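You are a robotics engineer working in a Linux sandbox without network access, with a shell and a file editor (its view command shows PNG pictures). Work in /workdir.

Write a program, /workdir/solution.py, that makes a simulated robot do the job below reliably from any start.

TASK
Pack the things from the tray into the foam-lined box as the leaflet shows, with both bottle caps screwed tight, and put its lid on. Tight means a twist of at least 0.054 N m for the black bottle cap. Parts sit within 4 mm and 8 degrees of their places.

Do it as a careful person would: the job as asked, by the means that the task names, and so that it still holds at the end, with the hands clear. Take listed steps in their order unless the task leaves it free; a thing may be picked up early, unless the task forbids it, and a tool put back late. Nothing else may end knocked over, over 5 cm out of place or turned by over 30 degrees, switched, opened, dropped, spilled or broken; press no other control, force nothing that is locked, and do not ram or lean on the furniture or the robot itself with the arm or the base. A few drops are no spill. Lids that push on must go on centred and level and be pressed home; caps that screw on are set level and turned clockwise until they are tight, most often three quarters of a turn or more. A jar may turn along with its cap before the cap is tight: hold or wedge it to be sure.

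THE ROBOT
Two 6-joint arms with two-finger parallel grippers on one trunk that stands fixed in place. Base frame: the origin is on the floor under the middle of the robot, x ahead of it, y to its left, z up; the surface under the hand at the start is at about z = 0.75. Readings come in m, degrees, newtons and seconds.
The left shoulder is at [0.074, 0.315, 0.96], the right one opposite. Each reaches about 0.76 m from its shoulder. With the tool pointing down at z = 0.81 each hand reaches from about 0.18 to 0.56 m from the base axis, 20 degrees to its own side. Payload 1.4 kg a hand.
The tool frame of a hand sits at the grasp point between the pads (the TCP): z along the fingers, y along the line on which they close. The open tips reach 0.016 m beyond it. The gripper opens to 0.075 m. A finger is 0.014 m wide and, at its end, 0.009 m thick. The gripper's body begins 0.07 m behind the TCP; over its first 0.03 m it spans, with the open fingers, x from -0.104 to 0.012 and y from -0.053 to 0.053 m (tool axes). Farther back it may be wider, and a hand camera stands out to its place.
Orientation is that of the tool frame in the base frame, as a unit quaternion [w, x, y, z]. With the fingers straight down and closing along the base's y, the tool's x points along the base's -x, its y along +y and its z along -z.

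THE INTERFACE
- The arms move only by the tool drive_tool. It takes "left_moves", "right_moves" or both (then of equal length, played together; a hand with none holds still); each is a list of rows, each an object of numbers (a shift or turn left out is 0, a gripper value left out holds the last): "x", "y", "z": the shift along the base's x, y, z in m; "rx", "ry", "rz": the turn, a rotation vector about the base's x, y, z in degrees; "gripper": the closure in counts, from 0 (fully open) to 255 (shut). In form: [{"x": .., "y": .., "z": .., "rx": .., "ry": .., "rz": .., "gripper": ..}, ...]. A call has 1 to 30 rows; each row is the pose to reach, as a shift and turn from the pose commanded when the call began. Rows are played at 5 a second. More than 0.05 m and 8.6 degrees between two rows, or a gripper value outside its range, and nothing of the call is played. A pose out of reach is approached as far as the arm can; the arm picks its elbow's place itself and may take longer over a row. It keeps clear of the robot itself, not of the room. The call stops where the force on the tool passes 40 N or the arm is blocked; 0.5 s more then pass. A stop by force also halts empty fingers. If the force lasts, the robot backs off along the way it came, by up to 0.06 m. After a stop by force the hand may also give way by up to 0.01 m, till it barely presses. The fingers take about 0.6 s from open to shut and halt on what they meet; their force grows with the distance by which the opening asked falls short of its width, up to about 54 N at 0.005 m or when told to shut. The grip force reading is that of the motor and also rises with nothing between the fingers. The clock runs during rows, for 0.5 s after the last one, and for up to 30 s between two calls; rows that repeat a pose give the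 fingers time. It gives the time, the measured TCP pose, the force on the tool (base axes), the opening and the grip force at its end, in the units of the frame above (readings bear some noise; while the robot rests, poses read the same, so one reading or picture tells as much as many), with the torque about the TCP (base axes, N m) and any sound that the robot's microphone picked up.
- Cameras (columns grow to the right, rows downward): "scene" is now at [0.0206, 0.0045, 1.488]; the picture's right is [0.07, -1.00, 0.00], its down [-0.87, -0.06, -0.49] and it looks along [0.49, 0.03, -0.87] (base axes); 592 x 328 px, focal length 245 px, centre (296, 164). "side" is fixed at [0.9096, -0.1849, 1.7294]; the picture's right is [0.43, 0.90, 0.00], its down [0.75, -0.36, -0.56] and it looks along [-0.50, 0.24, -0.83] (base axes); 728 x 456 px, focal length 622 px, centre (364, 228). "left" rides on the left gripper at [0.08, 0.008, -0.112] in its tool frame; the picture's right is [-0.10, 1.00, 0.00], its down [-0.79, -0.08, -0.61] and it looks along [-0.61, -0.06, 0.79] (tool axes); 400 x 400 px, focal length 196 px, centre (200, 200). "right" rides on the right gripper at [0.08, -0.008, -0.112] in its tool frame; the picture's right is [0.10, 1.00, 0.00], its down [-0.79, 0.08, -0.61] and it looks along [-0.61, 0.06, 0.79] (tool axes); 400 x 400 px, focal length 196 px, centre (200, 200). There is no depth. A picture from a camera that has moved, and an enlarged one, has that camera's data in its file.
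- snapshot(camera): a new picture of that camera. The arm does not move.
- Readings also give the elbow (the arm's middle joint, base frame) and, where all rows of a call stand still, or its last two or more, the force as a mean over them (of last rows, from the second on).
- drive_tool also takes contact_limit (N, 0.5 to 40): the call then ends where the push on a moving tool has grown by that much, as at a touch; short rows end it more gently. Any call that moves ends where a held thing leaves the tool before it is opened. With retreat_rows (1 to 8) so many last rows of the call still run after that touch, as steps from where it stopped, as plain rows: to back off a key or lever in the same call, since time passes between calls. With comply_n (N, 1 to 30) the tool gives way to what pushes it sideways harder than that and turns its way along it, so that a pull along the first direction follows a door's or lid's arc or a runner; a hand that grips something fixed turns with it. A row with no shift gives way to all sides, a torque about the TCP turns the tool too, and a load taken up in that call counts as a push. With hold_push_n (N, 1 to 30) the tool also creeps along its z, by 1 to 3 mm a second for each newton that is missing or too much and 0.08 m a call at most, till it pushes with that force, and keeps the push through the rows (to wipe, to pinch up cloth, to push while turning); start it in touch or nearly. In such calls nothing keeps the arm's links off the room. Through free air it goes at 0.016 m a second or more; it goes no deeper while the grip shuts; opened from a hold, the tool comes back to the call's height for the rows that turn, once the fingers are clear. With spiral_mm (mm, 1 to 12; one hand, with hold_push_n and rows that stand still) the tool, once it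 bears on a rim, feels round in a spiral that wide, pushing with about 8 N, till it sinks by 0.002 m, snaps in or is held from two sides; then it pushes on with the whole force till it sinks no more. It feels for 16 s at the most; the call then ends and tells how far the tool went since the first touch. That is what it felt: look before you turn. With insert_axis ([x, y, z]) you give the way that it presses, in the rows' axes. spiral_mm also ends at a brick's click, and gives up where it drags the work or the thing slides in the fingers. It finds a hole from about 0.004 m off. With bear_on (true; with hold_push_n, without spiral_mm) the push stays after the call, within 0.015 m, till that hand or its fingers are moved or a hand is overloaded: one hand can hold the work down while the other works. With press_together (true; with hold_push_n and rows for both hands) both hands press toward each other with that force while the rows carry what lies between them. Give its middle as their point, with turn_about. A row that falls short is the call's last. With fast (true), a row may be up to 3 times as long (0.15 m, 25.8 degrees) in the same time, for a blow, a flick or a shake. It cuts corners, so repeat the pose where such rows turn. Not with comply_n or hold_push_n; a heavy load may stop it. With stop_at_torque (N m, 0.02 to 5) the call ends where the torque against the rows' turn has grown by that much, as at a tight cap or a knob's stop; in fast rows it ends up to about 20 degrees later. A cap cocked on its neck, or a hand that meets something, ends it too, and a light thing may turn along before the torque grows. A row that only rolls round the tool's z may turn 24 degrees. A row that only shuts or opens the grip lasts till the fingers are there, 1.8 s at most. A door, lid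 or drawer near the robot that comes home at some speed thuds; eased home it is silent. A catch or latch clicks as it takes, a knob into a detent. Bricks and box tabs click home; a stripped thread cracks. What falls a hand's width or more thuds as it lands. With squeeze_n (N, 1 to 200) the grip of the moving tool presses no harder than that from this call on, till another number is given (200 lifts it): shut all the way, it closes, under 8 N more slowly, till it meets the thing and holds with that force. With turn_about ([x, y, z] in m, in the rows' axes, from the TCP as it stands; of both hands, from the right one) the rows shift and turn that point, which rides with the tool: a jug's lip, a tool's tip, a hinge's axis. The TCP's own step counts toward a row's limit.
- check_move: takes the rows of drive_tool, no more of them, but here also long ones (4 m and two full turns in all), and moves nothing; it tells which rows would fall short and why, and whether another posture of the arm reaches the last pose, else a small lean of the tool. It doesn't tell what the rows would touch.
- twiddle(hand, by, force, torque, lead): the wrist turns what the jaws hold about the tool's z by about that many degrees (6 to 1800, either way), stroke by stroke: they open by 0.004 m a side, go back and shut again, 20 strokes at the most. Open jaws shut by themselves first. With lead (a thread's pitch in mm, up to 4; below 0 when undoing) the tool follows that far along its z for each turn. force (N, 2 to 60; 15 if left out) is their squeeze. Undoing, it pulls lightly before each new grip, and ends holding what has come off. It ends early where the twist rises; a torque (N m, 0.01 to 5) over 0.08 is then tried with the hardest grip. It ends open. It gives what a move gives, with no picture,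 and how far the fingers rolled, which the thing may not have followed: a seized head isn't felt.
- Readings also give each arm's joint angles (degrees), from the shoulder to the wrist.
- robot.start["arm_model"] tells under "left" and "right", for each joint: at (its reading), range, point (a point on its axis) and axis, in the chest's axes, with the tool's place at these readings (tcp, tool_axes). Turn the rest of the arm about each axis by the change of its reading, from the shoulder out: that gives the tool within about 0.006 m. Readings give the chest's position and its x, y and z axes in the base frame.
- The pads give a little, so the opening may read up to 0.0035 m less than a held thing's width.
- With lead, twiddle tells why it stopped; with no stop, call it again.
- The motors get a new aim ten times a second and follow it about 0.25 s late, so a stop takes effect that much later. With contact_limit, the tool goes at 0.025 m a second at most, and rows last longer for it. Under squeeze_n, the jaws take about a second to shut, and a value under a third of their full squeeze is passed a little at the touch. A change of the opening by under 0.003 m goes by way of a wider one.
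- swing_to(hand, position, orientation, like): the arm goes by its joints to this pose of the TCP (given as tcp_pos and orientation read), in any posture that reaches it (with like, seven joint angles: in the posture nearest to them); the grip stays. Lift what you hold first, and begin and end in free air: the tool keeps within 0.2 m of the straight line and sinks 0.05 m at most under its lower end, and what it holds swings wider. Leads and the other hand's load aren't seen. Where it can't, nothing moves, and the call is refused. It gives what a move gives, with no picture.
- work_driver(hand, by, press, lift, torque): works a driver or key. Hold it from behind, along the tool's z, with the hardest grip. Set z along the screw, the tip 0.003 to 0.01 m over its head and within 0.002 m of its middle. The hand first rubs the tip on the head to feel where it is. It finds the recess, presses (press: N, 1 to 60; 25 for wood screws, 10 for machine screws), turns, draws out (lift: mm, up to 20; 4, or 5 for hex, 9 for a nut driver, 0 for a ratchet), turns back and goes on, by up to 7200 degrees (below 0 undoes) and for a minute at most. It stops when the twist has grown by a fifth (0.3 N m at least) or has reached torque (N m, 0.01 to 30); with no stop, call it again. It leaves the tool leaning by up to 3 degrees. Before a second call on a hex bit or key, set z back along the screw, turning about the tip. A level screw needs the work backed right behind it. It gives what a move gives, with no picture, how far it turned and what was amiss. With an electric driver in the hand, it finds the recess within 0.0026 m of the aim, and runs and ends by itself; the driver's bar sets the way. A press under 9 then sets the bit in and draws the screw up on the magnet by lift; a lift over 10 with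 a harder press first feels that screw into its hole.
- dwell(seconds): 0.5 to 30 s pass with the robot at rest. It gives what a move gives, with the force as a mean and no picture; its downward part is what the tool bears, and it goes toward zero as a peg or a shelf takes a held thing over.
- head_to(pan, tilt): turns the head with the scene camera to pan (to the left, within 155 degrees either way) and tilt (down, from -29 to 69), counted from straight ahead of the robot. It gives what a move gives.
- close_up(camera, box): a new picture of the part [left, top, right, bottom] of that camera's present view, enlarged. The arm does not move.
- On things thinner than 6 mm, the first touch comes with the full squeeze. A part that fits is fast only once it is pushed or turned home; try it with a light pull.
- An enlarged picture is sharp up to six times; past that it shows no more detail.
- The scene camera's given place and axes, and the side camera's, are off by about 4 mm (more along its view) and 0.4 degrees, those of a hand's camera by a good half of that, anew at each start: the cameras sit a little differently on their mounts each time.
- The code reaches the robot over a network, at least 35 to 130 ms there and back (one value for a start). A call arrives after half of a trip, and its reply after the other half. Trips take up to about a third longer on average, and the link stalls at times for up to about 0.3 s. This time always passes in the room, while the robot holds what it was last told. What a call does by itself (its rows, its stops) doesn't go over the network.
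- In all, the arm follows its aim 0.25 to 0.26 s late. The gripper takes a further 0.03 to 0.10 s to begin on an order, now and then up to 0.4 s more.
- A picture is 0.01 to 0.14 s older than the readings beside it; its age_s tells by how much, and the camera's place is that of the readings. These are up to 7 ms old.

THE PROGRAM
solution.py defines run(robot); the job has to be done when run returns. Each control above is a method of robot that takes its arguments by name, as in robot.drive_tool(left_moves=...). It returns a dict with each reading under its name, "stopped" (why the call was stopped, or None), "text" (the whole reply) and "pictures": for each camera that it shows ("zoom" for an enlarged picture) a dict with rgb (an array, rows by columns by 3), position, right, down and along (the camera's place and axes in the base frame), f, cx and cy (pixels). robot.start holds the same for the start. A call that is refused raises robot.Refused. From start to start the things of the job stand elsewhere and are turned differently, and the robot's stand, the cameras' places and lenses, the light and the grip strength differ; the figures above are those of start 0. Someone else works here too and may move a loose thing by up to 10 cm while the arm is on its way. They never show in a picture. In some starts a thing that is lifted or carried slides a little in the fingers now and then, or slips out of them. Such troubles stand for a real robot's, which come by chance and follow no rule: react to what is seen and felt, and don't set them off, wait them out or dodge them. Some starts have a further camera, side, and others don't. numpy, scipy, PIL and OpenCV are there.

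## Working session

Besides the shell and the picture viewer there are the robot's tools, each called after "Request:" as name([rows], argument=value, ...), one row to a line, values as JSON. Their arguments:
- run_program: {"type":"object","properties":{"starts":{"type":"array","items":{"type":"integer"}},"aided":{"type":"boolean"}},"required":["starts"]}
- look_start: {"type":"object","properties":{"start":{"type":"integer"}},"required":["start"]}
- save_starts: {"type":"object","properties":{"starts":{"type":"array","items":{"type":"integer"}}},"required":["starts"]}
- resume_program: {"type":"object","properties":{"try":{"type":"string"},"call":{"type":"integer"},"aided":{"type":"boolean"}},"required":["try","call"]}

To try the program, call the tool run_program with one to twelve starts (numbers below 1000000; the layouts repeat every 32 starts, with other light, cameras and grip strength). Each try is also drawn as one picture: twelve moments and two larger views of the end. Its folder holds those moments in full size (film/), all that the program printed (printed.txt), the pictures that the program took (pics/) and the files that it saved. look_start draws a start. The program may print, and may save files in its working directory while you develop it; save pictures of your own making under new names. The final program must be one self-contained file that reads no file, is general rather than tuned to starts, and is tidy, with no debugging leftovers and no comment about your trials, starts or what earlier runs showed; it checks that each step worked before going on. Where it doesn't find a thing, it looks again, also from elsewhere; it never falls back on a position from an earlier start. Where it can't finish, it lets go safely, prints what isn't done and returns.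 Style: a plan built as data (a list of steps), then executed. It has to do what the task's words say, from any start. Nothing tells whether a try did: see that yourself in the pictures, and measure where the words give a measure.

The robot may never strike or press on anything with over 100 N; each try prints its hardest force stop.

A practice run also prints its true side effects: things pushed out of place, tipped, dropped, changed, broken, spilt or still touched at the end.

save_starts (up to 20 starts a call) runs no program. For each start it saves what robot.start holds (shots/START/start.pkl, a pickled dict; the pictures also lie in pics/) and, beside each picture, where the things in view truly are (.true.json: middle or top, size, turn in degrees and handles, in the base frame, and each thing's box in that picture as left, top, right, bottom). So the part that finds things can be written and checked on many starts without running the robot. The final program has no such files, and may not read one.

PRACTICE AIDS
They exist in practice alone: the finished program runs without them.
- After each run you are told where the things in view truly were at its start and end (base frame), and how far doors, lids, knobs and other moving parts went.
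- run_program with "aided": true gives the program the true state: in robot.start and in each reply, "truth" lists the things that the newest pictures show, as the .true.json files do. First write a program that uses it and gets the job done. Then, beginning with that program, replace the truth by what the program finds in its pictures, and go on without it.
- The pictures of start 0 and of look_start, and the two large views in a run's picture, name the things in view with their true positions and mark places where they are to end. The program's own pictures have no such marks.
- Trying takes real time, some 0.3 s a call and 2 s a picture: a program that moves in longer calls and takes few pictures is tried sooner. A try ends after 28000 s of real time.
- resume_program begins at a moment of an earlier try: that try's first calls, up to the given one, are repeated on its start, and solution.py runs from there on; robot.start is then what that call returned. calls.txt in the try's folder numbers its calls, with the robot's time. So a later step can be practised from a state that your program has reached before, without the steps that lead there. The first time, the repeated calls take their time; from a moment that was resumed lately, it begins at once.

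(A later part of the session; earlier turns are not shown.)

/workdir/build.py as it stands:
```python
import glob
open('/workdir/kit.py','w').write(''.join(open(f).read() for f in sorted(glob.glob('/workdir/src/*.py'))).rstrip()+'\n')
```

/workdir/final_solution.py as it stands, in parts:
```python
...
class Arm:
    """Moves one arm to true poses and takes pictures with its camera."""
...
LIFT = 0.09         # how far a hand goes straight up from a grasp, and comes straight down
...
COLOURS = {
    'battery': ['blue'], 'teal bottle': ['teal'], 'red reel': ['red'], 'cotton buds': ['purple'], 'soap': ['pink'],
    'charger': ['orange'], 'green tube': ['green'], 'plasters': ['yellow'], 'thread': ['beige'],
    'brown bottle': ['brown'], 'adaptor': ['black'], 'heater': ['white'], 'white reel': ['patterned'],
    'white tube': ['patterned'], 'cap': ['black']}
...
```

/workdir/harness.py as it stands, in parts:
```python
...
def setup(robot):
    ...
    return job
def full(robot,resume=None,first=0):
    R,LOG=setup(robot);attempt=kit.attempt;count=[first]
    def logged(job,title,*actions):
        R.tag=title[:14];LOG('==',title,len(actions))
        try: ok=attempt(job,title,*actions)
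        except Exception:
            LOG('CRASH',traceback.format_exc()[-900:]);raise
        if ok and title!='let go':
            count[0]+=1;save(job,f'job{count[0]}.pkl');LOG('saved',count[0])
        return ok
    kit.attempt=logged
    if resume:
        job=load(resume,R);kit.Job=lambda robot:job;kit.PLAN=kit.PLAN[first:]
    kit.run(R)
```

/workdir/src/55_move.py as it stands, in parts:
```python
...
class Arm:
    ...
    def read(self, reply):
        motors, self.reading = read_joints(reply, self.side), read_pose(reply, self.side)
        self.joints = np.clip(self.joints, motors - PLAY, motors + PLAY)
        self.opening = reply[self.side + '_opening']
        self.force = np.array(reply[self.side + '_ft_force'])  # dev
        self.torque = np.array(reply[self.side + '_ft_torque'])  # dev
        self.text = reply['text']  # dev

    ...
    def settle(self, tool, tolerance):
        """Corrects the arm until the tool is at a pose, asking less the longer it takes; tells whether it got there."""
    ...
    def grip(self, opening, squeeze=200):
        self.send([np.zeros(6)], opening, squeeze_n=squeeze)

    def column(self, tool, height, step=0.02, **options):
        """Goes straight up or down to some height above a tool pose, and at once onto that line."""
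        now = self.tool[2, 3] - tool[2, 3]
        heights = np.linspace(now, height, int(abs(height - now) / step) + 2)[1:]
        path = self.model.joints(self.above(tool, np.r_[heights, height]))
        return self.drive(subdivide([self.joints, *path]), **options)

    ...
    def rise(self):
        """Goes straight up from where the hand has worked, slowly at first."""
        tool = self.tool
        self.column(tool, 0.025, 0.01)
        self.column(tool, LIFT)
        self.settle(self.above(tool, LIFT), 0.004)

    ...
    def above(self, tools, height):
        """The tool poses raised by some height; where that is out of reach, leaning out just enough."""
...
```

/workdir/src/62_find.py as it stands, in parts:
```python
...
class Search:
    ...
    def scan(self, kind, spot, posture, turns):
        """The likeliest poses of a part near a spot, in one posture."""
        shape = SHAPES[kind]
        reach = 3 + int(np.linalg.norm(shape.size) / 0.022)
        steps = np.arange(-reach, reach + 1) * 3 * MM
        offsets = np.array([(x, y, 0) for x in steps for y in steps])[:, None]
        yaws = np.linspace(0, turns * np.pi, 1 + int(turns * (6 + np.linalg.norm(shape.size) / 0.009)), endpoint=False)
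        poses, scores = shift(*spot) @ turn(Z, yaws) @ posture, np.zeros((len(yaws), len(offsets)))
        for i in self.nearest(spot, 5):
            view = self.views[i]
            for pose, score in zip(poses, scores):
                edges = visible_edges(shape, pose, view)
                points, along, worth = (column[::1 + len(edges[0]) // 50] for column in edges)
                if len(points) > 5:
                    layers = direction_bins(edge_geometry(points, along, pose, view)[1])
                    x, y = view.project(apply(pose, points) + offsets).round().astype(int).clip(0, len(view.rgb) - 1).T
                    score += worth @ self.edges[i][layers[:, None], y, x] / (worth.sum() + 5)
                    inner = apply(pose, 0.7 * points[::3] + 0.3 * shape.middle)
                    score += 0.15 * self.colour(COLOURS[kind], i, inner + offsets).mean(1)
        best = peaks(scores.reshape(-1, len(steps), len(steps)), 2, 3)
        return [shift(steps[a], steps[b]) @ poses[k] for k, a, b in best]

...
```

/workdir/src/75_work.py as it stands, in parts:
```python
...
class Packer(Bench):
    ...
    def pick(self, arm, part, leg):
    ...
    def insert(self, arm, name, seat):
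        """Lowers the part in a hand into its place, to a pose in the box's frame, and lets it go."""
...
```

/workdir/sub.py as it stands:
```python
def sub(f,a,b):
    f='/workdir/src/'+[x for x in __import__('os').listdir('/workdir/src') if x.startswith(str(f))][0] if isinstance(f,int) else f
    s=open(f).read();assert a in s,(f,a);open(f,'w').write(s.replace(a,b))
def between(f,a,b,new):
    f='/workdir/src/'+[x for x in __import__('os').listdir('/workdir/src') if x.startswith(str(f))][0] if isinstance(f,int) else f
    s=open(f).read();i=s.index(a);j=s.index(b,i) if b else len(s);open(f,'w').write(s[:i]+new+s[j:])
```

```bash
cd /workdir && python - <<'EOF'
from sub import *
sub(62,'''            for pose, score in zip(poses, scores):
                edges''','''            for k, pose in enumerate(poses):
                edges''')
sub(62,'score += worth @','scores[k] += worth @')
sub(62,'score += 0.15 *','scores[k] += 0.15 *')
s=open('harness.py').read()
s=s.replace('def full(robot,resume=None,first=0):\n    R,LOG=setup(robot);','''def drops(R,LOG,kinds):
    """Test of the recovery: lets go of the first part of each of these kinds on the way up."""
    rng=np.random.default_rng(int(abs(R.start['left_tcp_pos'][0])*1e6));rise=kit.Arm.rise;pick=kit.Packer.pick;todo=list(kinds)
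    def picking(job,arm,part,leg):
        arm.drop=part.kind in todo
        return pick(job,arm,part,leg)
    def rising(arm):
        if arm.part and getattr(arm,'drop',False):
            arm.drop=False;todo.remove(arm.part.kind);h=rng.uniform(.025,.07);LOG('DROP',arm.part.kind,round(h,3))
            tool=arm.tool;arm.column(tool,h,0.01);arm.grip(arm.opening+.006);arm.grip(0,30)
            arm.column(tool,LIFT);arm.settle(arm.above(tool,LIFT),0.004);return
        return rise(arm)
    kit.Arm.rise=rising;kit.Packer.pick=picking
def full(robot,resume=None,first=0,faults=0):
    R,LOG=setup(robot)
    if faults:
        rng=np.random.default_rng(int(abs(R.start['left_tcp_pos'][1])*1e6))
        kinds=faults if isinstance(faults,list) else list(rng.choice(list(COLOURS),faults,replace=False))
        LOG('FAULTS',kinds);drops(R,LOG,kinds)
    ''')
open('harness.py','w').write(s)
EOF
sed -n '/^def full/,$p' harness.py; python build.py; python final.py; (timeout 500 python t13.py 3 9 29 > o1.txt 2>&1 &); timeout 500 python t13.py 5 14 22 > o2.txt 2>&1; sleep 20; cat o1.txt o2.txt
```

```text
def full(robot,resume=None,first=0,faults=0):
    R,LOG=setup(robot)
    if faults:
        rng=np.random.default_rng(int(abs(R.start['left_tcp_pos'][1])*1e6))
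        kinds=faults if isinstance(faults,list) else list(rng.choice(list(COLOURS),faults,replace=False))
        LOG('FAULTS',kinds);drops(R,LOG,kinds)
    attempt=kit.attempt;count=[first]
    def logged(job,title,*actions):
        R.tag=title[:14];LOG('==',title,len(actions))
        try: ok=attempt(job,title,*actions)
        except Exception:
            LOG('CRASH',traceback.format_exc()[-900:]);raise
        if ok and title!='let go':
            count[0]+=1;save(job,f'job{count[0]}.pkl');LOG('saved',count[0])
        return ok
    kit.attempt=logged
    if resume:
        job=load(resume,R);kit.Job=lambda robot:job;kit.PLAN=kit.PLAN[first:]
    kit.run(R)
never used: []
undefined: []
2263 lines; over 120: 0
3 97s 26  heat:L30* tebo:L25~ tebo:R0. brbo:L30. soap:L18~ soap:R30. batt:L31~/ batt:L61~ batt:R30/ char:L30 char:R15. adap:L15. heat:L30. rere:L15 rere:R15. whre:L30 whre:R15. grtu:L61~ grtu:R0. whtu:L15. thre:L15 thre:R0. plas:L15. cobu:L0 cobu:R0. lid:R0. 
9 51s 19  tebo:L0. brbo:L15. soap:L30. batt:L0/ batt:L45/ char:R0. adap:L0. heat:L46~ heat:L15. rere:L30. whre:L15 whre:L30. grtu:L15. whtu:R15. thre:L15 thre:R0. plas:L15. cobu:L30. lid:R0. 
5 120s 29  tebo:L15 tebo:R0. brbo:L0 brbo:R15. soap:L30 soap:R30. batt:L48~ batt:R30/ batt:L61~ batt:R30/ char:L15 char:R15. adap:L30 adap:R30. heat:L65 heat:R20. rere:L0 rere:R15. whre:L31~ whre:R15. grtu:L30 grtu:R0. whtu:L30. thre:L30 thre:R0. plas:L15. cobu:L0 cobu:R15. lid:R0. {'heater'}
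14 45s 18  tebo:L0. brbo:L15. soap:L30. batt:L0/ batt:L25~ batt:L15/ char:L0. adap:L15. heat:L15. rere:L15. whre:L30. grtu:L0. whtu:L15. thre:L15 thre:R0. plas:L15. cobu:L15. lid:R0. 
22 39s 17  tebo:L0. brbo:L15. soap:L0/ batt:L0/ batt:L15/ char:L0. adap:L0. heat:L15. rere:L30. whre:L15. grtu:L0. whtu:L15. thre:L45 thre:R0. plas:L15. cobu:L0. lid:R0. 
```

```bash
cd /workdir && cat o1.txt | tail -1; cp -r src src_v6; cat > solution.py <<'EOF'
import sys; sys.path.insert(0,'/workdir')
from harness import *
def run(robot): full(robot,faults=2)
EOF
```

```text
29 76s 24  tebo:L30. brbo:L30/ soap:L15. batt:L25~ batt:R30/ batt:L61~ batt:L0/ char:L46~ char:L15. adap:L45. heat:L30. rere:L30 rere:L0. whre:L45 whre:L15. grtu:L30. whtu:L45/ thre:L0 thre:R30 thre:R15. plas:L0 plas:R30. cobu:L15. lid:R0. 
```

Request:
run_program(starts=[200,201,202,203,206,207])

```text
start 200: the program ran to its end; ended at 2332 s after 1270 calls; force stops 0; side effects: none; picture: runs/036_start200/film.png
truly, at the start (base frame, m): foam-lined travel box middle [0.384, 0.053, 0.795], turned -88.0 degrees; brown bath oil bottle middle [0.556, 0.44, 0.785], turned -175.0 degrees; teal mouthwash bottle middle [0.315, 0.415, 0.785], turned -62.0 degrees; blue travel battery middle [0.571, 0.565, 0.783], turned 8.0 degrees; blue travel battery middle [0.573, 0.295, 0.787], turned -90.0 degrees; pink soap carton middle [0.475, 0.404, 0.782], turned 176.0 degrees; black travel adaptor middle [0.509, 0.46, 0.785], turned -90.0 degrees; white mat heater middle [0.656, 0.321, 0.786], turned -88.0 degrees; orange cube charger middle [0.526, 0.334, 0.782], turned -168.0 degrees; white cable reel middle [0.669, 0.226, 0.78], turned -10.0 degrees; red cable reel middle [0.442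, 0.482, 0.784], turned -160.0 degrees; white shower gel tube middle [0.381, 0.265, 0.792], turned -90.0 degrees; green hand cream tube middle [0.381, 0.465, 0.792], turned -90.0 degrees; yellow plaster carton middle [0.305, 0.349, 0.779], turned -43.0 degrees; purple cotton bud carton middle [0.322, 0.243, 0.79], turned 122.0 degrees; beige thread carton middle [0.403, 0.37, 0.777], turned 20.0 degrees
truly, at the end (base frame, m): foam-lined travel box middle [0.384, 0.053, 0.795], turned -88.0 degrees; brown bath oil bottle middle [0.329, 0.069, 0.791], turned 92.0 degrees; teal mouthwash bottle middle [0.33, 0.033, 0.791], turned -87.0 degrees; blue travel battery middle [0.443, 0.132, 0.793], turned -88.0 degrees; blue travel battery middle [0.448, -0.022, 0.793], turned -88.0 degrees; pink soap carton middle [0.445, 0.055, 0.788], turned 92.0 degrees; black travel adaptor middle [0.386, 0.152, 0.791], turned -88.0 degrees; white mat heater middle [0.389, 0.087, 0.796], turned 92.0 degrees; orange cube charger middle [0.389, 0.039, 0.788], turned 92.0 degrees; red cable reel middle [0.393, -0.053, 0.79], turned 92.0 degrees; white shower gel tube middle [0.327, 0.109, 0.798], turned 92.0 degrees; green hand cream tube middle [0.331, -0.005, 0.798], turned 90.0 degrees; yellow plaster carton middle [0.325, 0.157, 0.785], turned -88.0 degrees; purple cotton bud carton middle [0.333, -0.038, 0.796], turned 92.0 degrees; beige thread carton middle [0.333, -0.068, 0.783], turned 2.0 degrees; travel box lid middle [0.384, 0.053, 0.838], turned -88.0 degrees
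Trouble in "pack the bottles": the teal bottle has slipped out of the fingers
Trouble in "pack the tubes": the white tube has slipped out of the fingers
Trouble in "pack the tubes": the white tube has slipped out of the fingers
Trouble in "pack the cartons": the thread has slipped out of the fingers
The box is packed and closed.

start 201: the program ran to its end; ended at 1987 s after 815 calls; force stops 0; side effects: none; picture: runs/036_start201/film.png
truly, at the start (base frame, m): foam-lined travel box middle [0.365, -0.093, 0.795], turned -89.0 degrees; brown bath oil bottle middle [0.424, 0.323, 0.785], turned -6.0 degrees; teal mouthwash bottle middle [0.34, 0.228, 0.785], turned 85.0 degrees; blue travel battery middle [0.573, 0.285, 0.787], turned -90.0 degrees; blue travel battery middle [0.573, 0.145, 0.787], turned -90.0 degrees; pink soap carton middle [0.445, 0.245, 0.782], turned -90.0 degrees; black travel adaptor middle [0.507, 0.291, 0.785], turned -60.0 degrees; white mat heater middle [0.658, 0.112, 0.786], turned -163.0 degrees; orange cube charger middle [0.297, 0.092, 0.782], turned 116.0 degrees; white cable reel middle [0.509, 0.12, 0.784], turned -90.0 degrees; red cable reel middle [0.528, 0.208, 0.784], turned 113.0 degrees; white shower gel tube middle [0.381, 0.115, 0.792], turned -90.0 degrees; green hand cream tube middle [0.476, 0.183, 0.792], turned 133.0 degrees; yellow plaster carton middle [0.332, 0.153, 0.779], turned 51.0 degrees; purple cotton bud carton middle [0.469, 0.127, 0.79], turned 32.0 degrees; beige thread carton middle [0.298, 0.345, 0.777], turned 153.0 degrees
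truly, at the end (base frame, m): foam-lined travel box middle [0.365, -0.093, 0.795], turned -89.0 degrees; brown bath oil bottle middle [0.31, -0.076, 0.791], turned -86.0 degrees; teal mouthwash bottle middle [0.311, -0.112, 0.791], turned -177.0 degrees; blue travel battery middle [0.425, -0.017, 0.793], turned 91.0 degrees; blue travel battery middle [0.428, -0.169, 0.793], turned -89.0 degrees; pink soap carton middle [0.425, -0.092, 0.788], turned -89.0 degrees; black travel adaptor middle [0.369, 0.006, 0.791], turned -89.0 degrees; white mat heater middle [0.656, 0.031, 0.763], turned -163.0 degrees; orange cube charger middle [0.37, -0.109, 0.788], turned 90.0 degrees; white cable reel middle [0.509, 0.12, 0.784], turned -90.0 degrees; red cable reel middle [0.528, 0.208, 0.784], turned 113.0 degrees; white shower gel tube middle [0.381, 0.115, 0.792], turned -90.0 degrees; green hand cream tube middle [0.476, 0.183, 0.792], turned 133.0 degrees; yellow plaster carton middle [0.332, 0.153, 0.779], turned 51.0 degrees; purple cotton bud carton middle [0.469, 0.127, 0.79], turned 32.0 degrees; beige thread carton middle [0.298, 0.345, 0.777], turned 152.0 degrees
Trouble in "pack the plugs": the heater has slipped out of the fingers
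Trouble in "pack the plugs": no way was found to pack the heater
Trouble in "pack the plugs": no way was found to pack the heater
Trouble in "pack the plugs": no way was found to pack the heater
Trouble in "pack the plugs": no way was found to pack the heater
Trouble in "pack the plugs": no way was found to pack the heater
Trouble in "pack the plugs": no way was found to pack the heater
Trouble in "pack the plugs": no way was found to pack the heater
Trouble in "pack the plugs": no way was found to pack the heater
Not done: pack the plugs; pack the reels; pack the tubes; pack the cartons; check the box and put the lid on; take the hands away

start 202: the program ran to its end; ended at 1930 s after 1115 calls; force stops 0; side effects: none; picture: runs/036_start202/film.png
truly, at the start (base frame, m): foam-lined travel box middle [0.373, -0.149, 0.795], turned -89.0 degrees; brown bath oil bottle middle [0.365, 0.137, 0.785], turned -30.0 degrees; teal mouthwash bottle middle [0.317, 0.198, 0.785], turned -90.0 degrees; blue travel battery middle [0.573, 0.235, 0.787], turned -90.0 degrees; blue travel battery middle [0.578, 0.073, 0.787], turned 94.0 degrees; pink soap carton middle [0.465, 0.167, 0.782], turned -67.0 degrees; black travel adaptor middle [0.487, 0.382, 0.781], turned -130.0 degrees; white mat heater middle [0.509, 0.165, 0.79], turned -90.0 degrees; orange cube charger middle [0.508, 0.058, 0.782], turned 16.0 degrees; white cable reel middle [0.66, 0.082, 0.78], turned 30.0 degrees; red cable reel middle [0.445, 0.265, 0.784], turned -90.0 degrees; white shower gel tube middle [0.386, 0.033, 0.792], turned -56.0 degrees; green hand cream tube middle [0.381, 0.265, 0.792], turned -90.0 degrees; yellow plaster carton middle [0.306, 0.148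, 0.779], turned 139.0 degrees; purple cotton bud carton middle [0.445, 0.065, 0.79], turned -90.0 degrees; beige thread carton middle [0.381, 0.198, 0.777], turned -90.0 degrees
truly, at the end (base frame, m): foam-lined travel box middle [0.373, -0.149, 0.795], turned -89.0 degrees; brown bath oil bottle middle [0.318, -0.132, 0.791], turned -87.0 degrees; teal mouthwash bottle middle [0.319, -0.169, 0.791], turned -89.0 degrees; blue travel battery middle [0.432, -0.072, 0.793], turned -89.0 degrees; blue travel battery middle [0.436, -0.226, 0.793], turned 91.0 degrees; pink soap carton middle [0.433, -0.148, 0.788], turned 91.0 degrees; black travel adaptor middle [0.377, -0.05, 0.791], turned 91.0 degrees; white mat heater middle [0.378, -0.116, 0.796], turned -89.0 degrees; orange cube charger middle [0.377, -0.166, 0.788], turned 91.0 degrees; white cable reel middle [0.379, -0.207, 0.79], turned 91.0 degrees; red cable reel middle [0.379, -0.255, 0.79], turned -90.0 degrees; white shower gel tube middle [0.316, -0.093, 0.798], turned -90.0 degrees; green hand cream tube middle [0.318, -0.206, 0.798], turned 90.0 degrees; yellow plaster carton middle [0.316, -0.044, 0.785], turned 91.0 degrees; purple cotton bud carton middle [0.318, -0.24, 0.796], turned -89.0 degrees; beige thread carton middle [0.32, -0.27, 0.783], turned 1.0 degrees
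Trouble in "screw on the teal bottle's cap": the cap has slipped out of the fingers
Trouble in "pack the soap and the batteries": something is in the way of the soap
The box is packed and closed.

start 203: the program ran to its end; ended at 2441 s after 1137 calls; force stops 0; side effects: none; picture: runs/036_start203/film.png
truly, at the start (base frame, m): foam-lined travel box middle [0.439, -0.205, 0.795], turned 93.0 degrees; brown bath oil bottle middle [0.352, 0.149, 0.785], turned -3.0 degrees; teal mouthwash bottle middle [0.415, 0.159, 0.785], turned 173.0 degrees; blue travel battery middle [0.623, 0.235, 0.787], turned -90.0 degrees; blue travel battery middle [0.623, 0.095, 0.787], turned -90.0 degrees; pink soap carton middle [0.495, 0.195, 0.782], turned -90.0 degrees; black travel adaptor middle [0.551, 0.205, 0.785], turned 51.0 degrees; white mat heater middle [0.711, 0.131, 0.786], turned 94.0 degrees; orange cube charger middle [0.495, 0.13, 0.782], turned -90.0 degrees; white cable reel middle [0.559, 0.07, 0.784], turned -90.0 degrees; red cable reel middle [0.527, 0.275, 0.784], turned -85.0 degrees; white shower gel tube middle [0.512, 0.078, 0.792], turned 24.0 degrees; green hand cream tube middle [0.431, 0.265, 0.792], turned -90.0 degrees; yellow plaster carton middle [0.353, 0.089, 0.779], turned -116.0 degrees; purple cotton bud carton middle [0.547, 0.144, 0.79], turned -110.0 degrees; beige thread carton middle [0.431, 0.198, 0.777], turned -90.0 degrees
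truly, at the end (base frame, m): foam-lined travel box middle [0.439, -0.205, 0.795], turned 93.0 degrees; brown bath oil bottle middle [0.495, -0.221, 0.791], turned 94.0 degrees; teal mouthwash bottle middle [0.493, -0.184, 0.791], turned 94.0 degrees; blue travel battery middle [0.381, -0.285, 0.793], turned 93.0 degrees; blue travel battery middle [0.373, -0.131, 0.793], turned -87.0 degrees; pink soap carton middle [0.377, -0.208, 0.788], turned -87.0 degrees; black travel adaptor middle [0.438, -0.303, 0.791], turned 92.0 degrees; white mat heater middle [0.781, 0.052, 0.775], turned -61.0 degrees; orange cube charger middle [0.433, -0.191, 0.788], turned -87.0 degrees; white cable reel middle [0.559, 0.07, 0.784], turned -90.0 degrees; red cable reel middle [0.527, 0.275, 0.784], turned -85.0 degrees; white shower gel tube middle [0.512, 0.078, 0.792], turned 24.0 degrees; green hand cream tube middle [0.431, 0.265, 0.792], turned -90.0 degrees; yellow plaster carton middle [0.353, 0.089, 0.779], turned -116.0 degrees; purple cotton bud carton middle [0.547, 0.144, 0.79], turned -110.0 degrees; beige thread carton middle [0.431, 0.198, 0.777], turned -90.0 degrees
Trouble in "screw on the teal bottle's cap": the cap has slipped out of the fingers
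Trouble in "pack the plugs": the fingers did not get round the heater
Trouble in "pack the plugs": the heater has slipped out of the fingers
Trouble in "pack the plugs": the fingers missed the heater
Trouble in "pack the plugs": no way was found to pack the heater
Trouble in "pack the plugs": no way was found to pack the heater
Trouble in "pack the plugs": no way was found to pack the heater
Trouble in "pack the plugs": no way was found to pack the heater
Trouble in "pack the plugs": no way was found to pack the heater
Trouble in "pack the plugs": no way was found to pack the heater
Not done: pack the plugs; pack the reels; pack the tubes; pack the cartons; check the box and put the lid on; take the hands away

start 206: the program ran to its end; ended at 2379 s after 1340 calls; force stops 0; side effects: none; picture: runs/036_start206/film.png
truly, at the start (base frame, m): foam-lined travel box middle [0.314, -0.059, 0.795], turned -93.0 degrees; brown bath oil bottle middle [0.536, 0.223, 0.785], turned -95.0 degrees; teal mouthwash bottle middle [0.267, 0.298, 0.785], turned -90.0 degrees; blue travel battery middle [0.454, 0.432, 0.783], turned 177.0 degrees; blue travel battery middle [0.616, 0.154, 0.783], turned -100.0 degrees; pink soap carton middle [0.532, 0.336, 0.782], turned -38.0 degrees; black travel adaptor middle [0.459, 0.36, 0.785], turned -90.0 degrees; white mat heater middle [0.509, 0.285, 0.79], turned -8.0 degrees; orange cube charger middle [0.402, 0.249, 0.782], turned -106.0 degrees; white cable reel middle [0.459, 0.17, 0.784], turned -90.0 degrees; red cable reel middle [0.309, 0.154, 0.784], turned 31.0 degrees; white shower gel tube middle [0.364, 0.131, 0.792], turned -56.0 degrees; green hand cream tube middle [0.411, 0.36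, 0.792], turned 23.0 degrees; yellow plaster carton middle [0.284, 0.398, 0.779], turned -4.0 degrees; purple cotton bud carton middle [0.409, 0.145, 0.79], turned -6.0 degrees; beige thread carton middle [0.532, 0.159, 0.777], turned 92.0 degrees
truly, at the end (base frame, m): foam-lined travel box middle [0.314, -0.06, 0.795], turned -93.0 degrees; brown bath oil bottle middle [0.261, -0.038, 0.791], turned -93.0 degrees; teal mouthwash bottle middle [0.258, -0.076, 0.791], turned -92.0 degrees; blue travel battery middle [0.379, 0.014, 0.793], turned 87.0 degrees; blue travel battery middle [0.372, -0.139, 0.793], turned -93.0 degrees; pink soap carton middle [0.374, -0.063, 0.788], turned -93.0 degrees; black travel adaptor middle [0.323, 0.039, 0.791], turned 87.0 degrees; white mat heater middle [0.32, -0.027, 0.796], turned -93.0 degrees; orange cube charger middle [0.318, -0.076, 0.788], turned 87.0 degrees; white cable reel middle [0.317, -0.118, 0.79], turned -93.0 degrees; red cable reel middle [0.315, -0.166, 0.79], turned -93.0 degrees; white shower gel tube middle [0.262, 0.001, 0.798], turned 86.0 degrees; green hand cream tube middle [0.257, -0.112, 0.798], turned -93.0 degrees; yellow plaster carton middle [0.264, 0.049, 0.785], turned -93.0 degrees; purple cotton bud carton middle [0.255, -0.146, 0.796], turned -93.0 degrees; beige thread carton middle [0.254, -0.176, 0.783], turned -93.0 degrees
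Trouble in "pack the bottles": the teal bottle has slipped out of the fingers
Trouble in "pack the reels": the red reel has slipped out of the fingers
Trouble in "pack the tubes": the white tube does not go into its place
Trouble in "pack the tubes": the white tube is not where it was
The box is packed and closed.

start 207: the program ran to its end; ended at 1850 s after 1025 calls; force stops 0; side effects: none; picture: runs/036_start207/film.png
truly, at the start (base frame, m): foam-lined travel box middle [0.362, -0.046, 0.795], turned -94.0 degrees; brown bath oil bottle middle [0.401, 0.304, 0.785], turned -77.0 degrees; teal mouthwash bottle middle [0.553, 0.15, 0.785], turned 97.0 degrees; blue travel battery middle [0.573, 0.335, 0.787], turned -90.0 degrees; blue travel battery middle [0.659, 0.211, 0.783], turned 105.0 degrees; pink soap carton middle [0.445, 0.295, 0.782], turned -90.0 degrees; black travel adaptor middle [0.509, 0.36, 0.785], turned -90.0 degrees; white mat heater middle [0.509, 0.265, 0.79], turned -90.0 degrees; orange cube charger middle [0.424, 0.237, 0.782], turned 23.0 degrees; white cable reel middle [0.509, 0.17, 0.784], turned -90.0 degrees; red cable reel middle [0.463, 0.145, 0.784], turned 63.0 degrees; white shower gel tube middle [0.594, 0.201, 0.792], turned 77.0 degrees; green hand cream tube middle [0.381, 0.365, 0.792], turned -90.0 degrees; yellow plaster carton middle [0.334, 0.211, 0.779], turned -59.0 degrees; purple cotton bud carton middle [0.356, 0.317, 0.79], turned 22.0 degrees; beige thread carton middle [0.354, 0.267, 0.777], turned -91.0 degrees
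truly, at the end (base frame, m): foam-lined travel box middle [0.362, -0.046, 0.795], turned -94.0 degrees; brown bath oil bottle middle [0.309, -0.024, 0.791], turned 86.0 degrees; green hand cream tube middle [0.304, -0.098, 0.798], turned 86.0 degrees; purple cotton bud carton middle [0.302, -0.132, 0.796], turned -94.0 degrees; beige thread carton middle [0.3, -0.16, 0.783], turned 86.0 degrees; travel box lid middle [0.362, -0.046, 0.838], turned -94.0 degrees; black bottle cap middle [0.307, -0.061, 0.822], turned -147.0 degrees; red switch of the socket block middle [0.38, 0.605, 0.778], turned to -12.0 degrees (shut -12.0, open 12.0); grey serving tray middle [0.445, 0.265, 0.756], turned -90.0 degrees
truly, parts that move: red switch of the socket block turns from -12 (shut) to 12 (open) degrees: -12 at the start, -12 to -12 on the way, -12 at the end
Trouble in "pack the tubes": the green tube has slipped out of the fingers
Trouble in "pack the cartons": the thread is not where it was
The box is packed and closed.
```

```bash
cd /workdir; for s in 200 201 202 203 206 207; do echo == $s; grep -E "FAULTS|DROP|TROUBLE|CRASH|awkward| print|confirm" runs/036_start$s/log.txt | cut -c1-230; done
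```

```text
== 200
[0 0s 2c] FAULTS [np.str_('teal bottle'), np.str_('thread')]
[89 234s 54c]  print [[0.0, 0.0, 0.0, 0.0, 0.0, 0.0], [0.0, 0.0, 0.0, 0.0, 0.0, 0.0]]
[98 262s 72c] DROP teal bottle 0.031
[103 268s 72c] TROUBLE pack the bottles Lost('the teal bottle has slipped out of the fingers') check_hold:1964<look_at_hold:1988<pick:1957<picking:64<pack:1865
[678 1203s 180c] TROUBLE pack the tubes Lost('the white tube has slipped out of the fingers') check_hold:1964<look_at_hold:1988<pick:1957<picking:64<pack:1865
[728 1347s 207c] confirm white tube [(0.83, 112), (0.82, 122), (0.8, 122)] [0.394 0.275 0.766]
[817 1487s 239c] TROUBLE pack the tubes Lost('the white tube has slipped out of the fingers') check_hold:1964<look_at_hold:1988<pick:1957<picking:64<pack:1865
[868 1637s 271c] confirm white tube [(0.66, 122), (0.66, 122), (0.76, 114)] [0.584 0.464 0.765]
[1011 1853s 333c] awkward white tube
[1076 1978s 372c] DROP thread 0.043
[1081 1984s 372c] TROUBLE pack the cartons Lost('the thread has slipped out of the fingers') check_hold:1964<look_at_hold:1988<pick:1957<picking:64<pack:1865
[1130 2106s 385c]  print [[0.0, 0.0, 0.0, 0.0, 0.0, 0.0], [0.0, 0.0, 0.0, 0.0, 0.0, 0.0]]
== 201
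[0 0s 2c] FAULTS [np.str_('heater'), np.str_('thread')]
[91 231s 54c]  print [[0.0, 0.0, 0.0, 0.0, 0.0, 0.0], [0.0, 0.0, 0.0, 0.0, 0.0, 0.0]]
[456 848s 146c] DROP heater 0.07
[461 855s 146c] TROUBLE pack the plugs Lost('the heater has slipped out of the fingers') check_hold:1964<look_at_hold:1988<pick:1957<picking:64<pack:1865
[510 1004s 178c] confirm heater [(0.66, 301), (0.72, 301), (0.73, 309)] [0.641 0.054 0.76 ]
[510 1004s 196c] awkward heater
[510 1004s 258c] TROUBLE pack the plugs Trouble('no way was found to pack the heater') choose:1833<choose:1836<pack:1861<attempt:2290
[554 1138s 322c] TROUBLE pack the plugs Trouble('no way was found to pack the heater') choose:1833<pack:1861<attempt:2290
[598 1274s 407c] TROUBLE pack the plugs Trouble('no way was found to pack the heater') choose:1833<pack:1861<attempt:2290
[640 1410s 466c] TROUBLE pack the plugs Trouble('no way was found to pack the heater') choose:1833<pack:1861<attempt:2290
[684 1544s 539c] TROUBLE pack the plugs Trouble('no way was found to pack the heater') choose:1833<pack:1861<attempt:2290
[728 1679s 620c] TROUBLE pack the plugs Trouble('no way was found to pack the heater') choose:1833<pack:1861<attempt:2290
[770 1818s 690c] TROUBLE pack the plugs Trouble('no way was found to pack the heater') choose:1833<pack:1861<attempt:2290
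[814 1952s 773c] TROUBLE pack the plugs Trouble('no way was found to pack the heater') choose:1833<pack:1861<attempt:2290
== 202
[0 0s 2c] FAULTS [np.str_('green tube'), np.str_('cap')]
[94 235s 53c]  print [[0.0, 0.0, 0.0, 0.0, 0.0, 0.0], [0.0, 0.0, 0.0, 0.0, 0.0, 0.0]]
[164 358s 87c] DROP cap 0.029
[169 364s 87c] TROUBLE screw on the teal bottle's cap Lost('the cap has slipped out of the fingers') check_hold:1964<look_at_hold:1988<pick:1957<picking:64<pack:1865
[385 791s 132c] TROUBLE pack the soap and the batteries Trouble('something is in the way of the soap') enter:1993<insert:2021<deliver:1895<pack:1866<attempt:2290
[867 1537s 218c] DROP green tube 0.028
== 203
[0 0s 2c] FAULTS [np.str_('cap'), np.str_('heater')]
[91 229s 52c]  print [[0.0, 0.0, 0.0, 0.0, 0.0, 0.0], [0.0, 0.0, 0.0, 0.0, 0.0, 0.0]]
[163 359s 90c] DROP cap 0.057
[168 365s 90c] TROUBLE screw on the teal bottle's cap Lost('the cap has slipped out of the fingers') check_hold:1964<look_at_hold:1988<pick:1957<picking:64<pack:1865
[743 1280s 206c] TROUBLE pack the plugs Trouble('the fingers did not get round the heater') reach_round:1941<pick:1944<picking:64<pack:1865<attempt:2290
[802 1405s 216c] DROP heater 0.058
[809 1413s 216c] TROUBLE pack the plugs Lost('the heater has slipped out of the fingers') check_hold:1964<look_at_hold:1988<pick:1957<picking:64<pack:1865
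[860 1563s 250c] confirm heater [(0.68, 267), (0.65, 276), (0.7, 303)] [0.737 0.094 0.776]
[870 1577s 252c] TROUBLE pack the plugs Lost('the fingers missed the heater') pick:1952<picking:64<pack:1865<attempt:2290
[926 1734s 300c] confirm heater [(0.76, 261), (0.65, 261), (0.55, 301)] [0.765 0.082 0.773]
[926 1734s 317c] awkward heater
[926 1734s 368c] TROUBLE pack the plugs Trouble('no way was found to pack the heater') choose:1833<choose:1836<pack:1861<attempt:2290
[969 1872s 439c] TROUBLE pack the plugs Trouble('no way was found to pack the heater') choose:1833<pack:1861<attempt:2290
[1011 2004s 500c] TROUBLE pack the plugs Trouble('no way was found to pack the heater') choose:1833<pack:1861<attempt:2290
[1053 2139s 570c] TROUBLE pack the plugs Trouble('no way was found to pack the heater') choose:1833<pack:1861<attempt:2290
[1094 2272s 626c] TROUBLE pack the plugs Trouble('no way was found to pack the heater') choose:1833<pack:1861<attempt:2290
[1136 2406s 680c] TROUBLE pack the plugs Trouble('no way was found to pack the heater') choose:1833<pack:1861<attempt:2290
== 206
[0 0s 2c] FAULTS [np.str_('teal bottle'), np.str_('red reel')]
[93 234s 60c]  print [[0.0, -0.78, 0.0, 0.0, 0.0, 0.0], [0.0, 1.3, 0.0, 0.0, 0.0, 0.0]]
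[100 281s 103c] confirm teal bottle [(0.64, 134), (0.57, 139), (0.6, 138)] [0.266 0.308 0.755]
[107 302s 106c] confirm red reel [(0.57, 117), (0.63, 83), (0.68, 168)] [0.308 0.164 0.755]
[114 349s 137c] confirm brown bottle [(0.56, 204), (0.63, 216), (0.62, 134)] [0.535 0.232 0.753]
[124 363s 140c] DROP teal bottle 0.037
[129 369s 140c] TROUBLE pack the bottles Lost('the teal bottle has slipped out of the fingers') check_hold:1964<look_at_hold:1988<pick:1957<picking:64<pack:1865
[178 515s 178c] confirm teal bottle [(0.64, 134), (0.59, 140), (0.61, 138)] [0.268 0.307 0.754]
[625 1190s 257c] DROP red reel 0.025
[630 1195s 257c] TROUBLE pack the reels Lost('the red reel has slipped out of the fingers') check_hold:1964<look_at_hold:1988<pick:1957<picking:64<pack:1865
[842 1540s 309c] TROUBLE pack the tubes Trouble('the white tube does not go into its place') enter:2014<insert:2021<deliver:1895<pack:1866<attempt:2290
[854 1560s 312c] TROUBLE pack the tubes Lost('the white tube is not where it was') sight:1707<set_down:2105<put_back:2249<recover:2257<attempt:2290
[905 1702s 334c] confirm white tube [(0.62, 120), (0.68, 107), (0.77, 119)] [0.379 0.162 0.766]
== 207
[0 0s 2c] FAULTS [np.str_('heater'), np.str_('green tube')]
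[90 230s 55c]  print [[0.0, 0.0, 0.0, 0.0, 0.0, 0.0], [0.0, 0.0, 0.0, 0.0, 0.0, 0.0]]
[499 872s 146c] DROP heater 0.028
[581 992s 160c] DROP green tube 0.036
[586 997s 160c] TROUBLE pack the tubes Lost('the green tube has slipped out of the fingers') check_hold:1964<look_at_hold:1988<pick:1957<picking:64<pack:1865
[762 1300s 196c] TROUBLE pack the cartons Lost('the thread is not where it was') sight:1707<reach_round:1931<pick:1944<picking:64<pack:1865
[810 1438s 228c] confirm thread [(0.47, 86), (0.4, 86), (0.46, 86)] [0.351 0.565 0.761]
[817 1471s 244c] confirm thread [(0.47, 86), (0.39, 86), (0.53, 86)] [0.396 0.565 0.762]
[845 1547s 257c] confirm thread [(0.93, 56), (0.83, 93), (0.85, 95)] [ 0.377 -0.286  0.788]
[852 1564s 258c]  print [[0.0, -2.54, 0.0, -4.45, 0.0, -4.37], [0.0, 0.0, 0.0, 0.0, -0.58, 0.0], [0.0, 1.19, 0.0, 3.47, 0.0, 3.39], [0.0, 0.0, 0.0, 0.0, 0.0, -0.41]]
```

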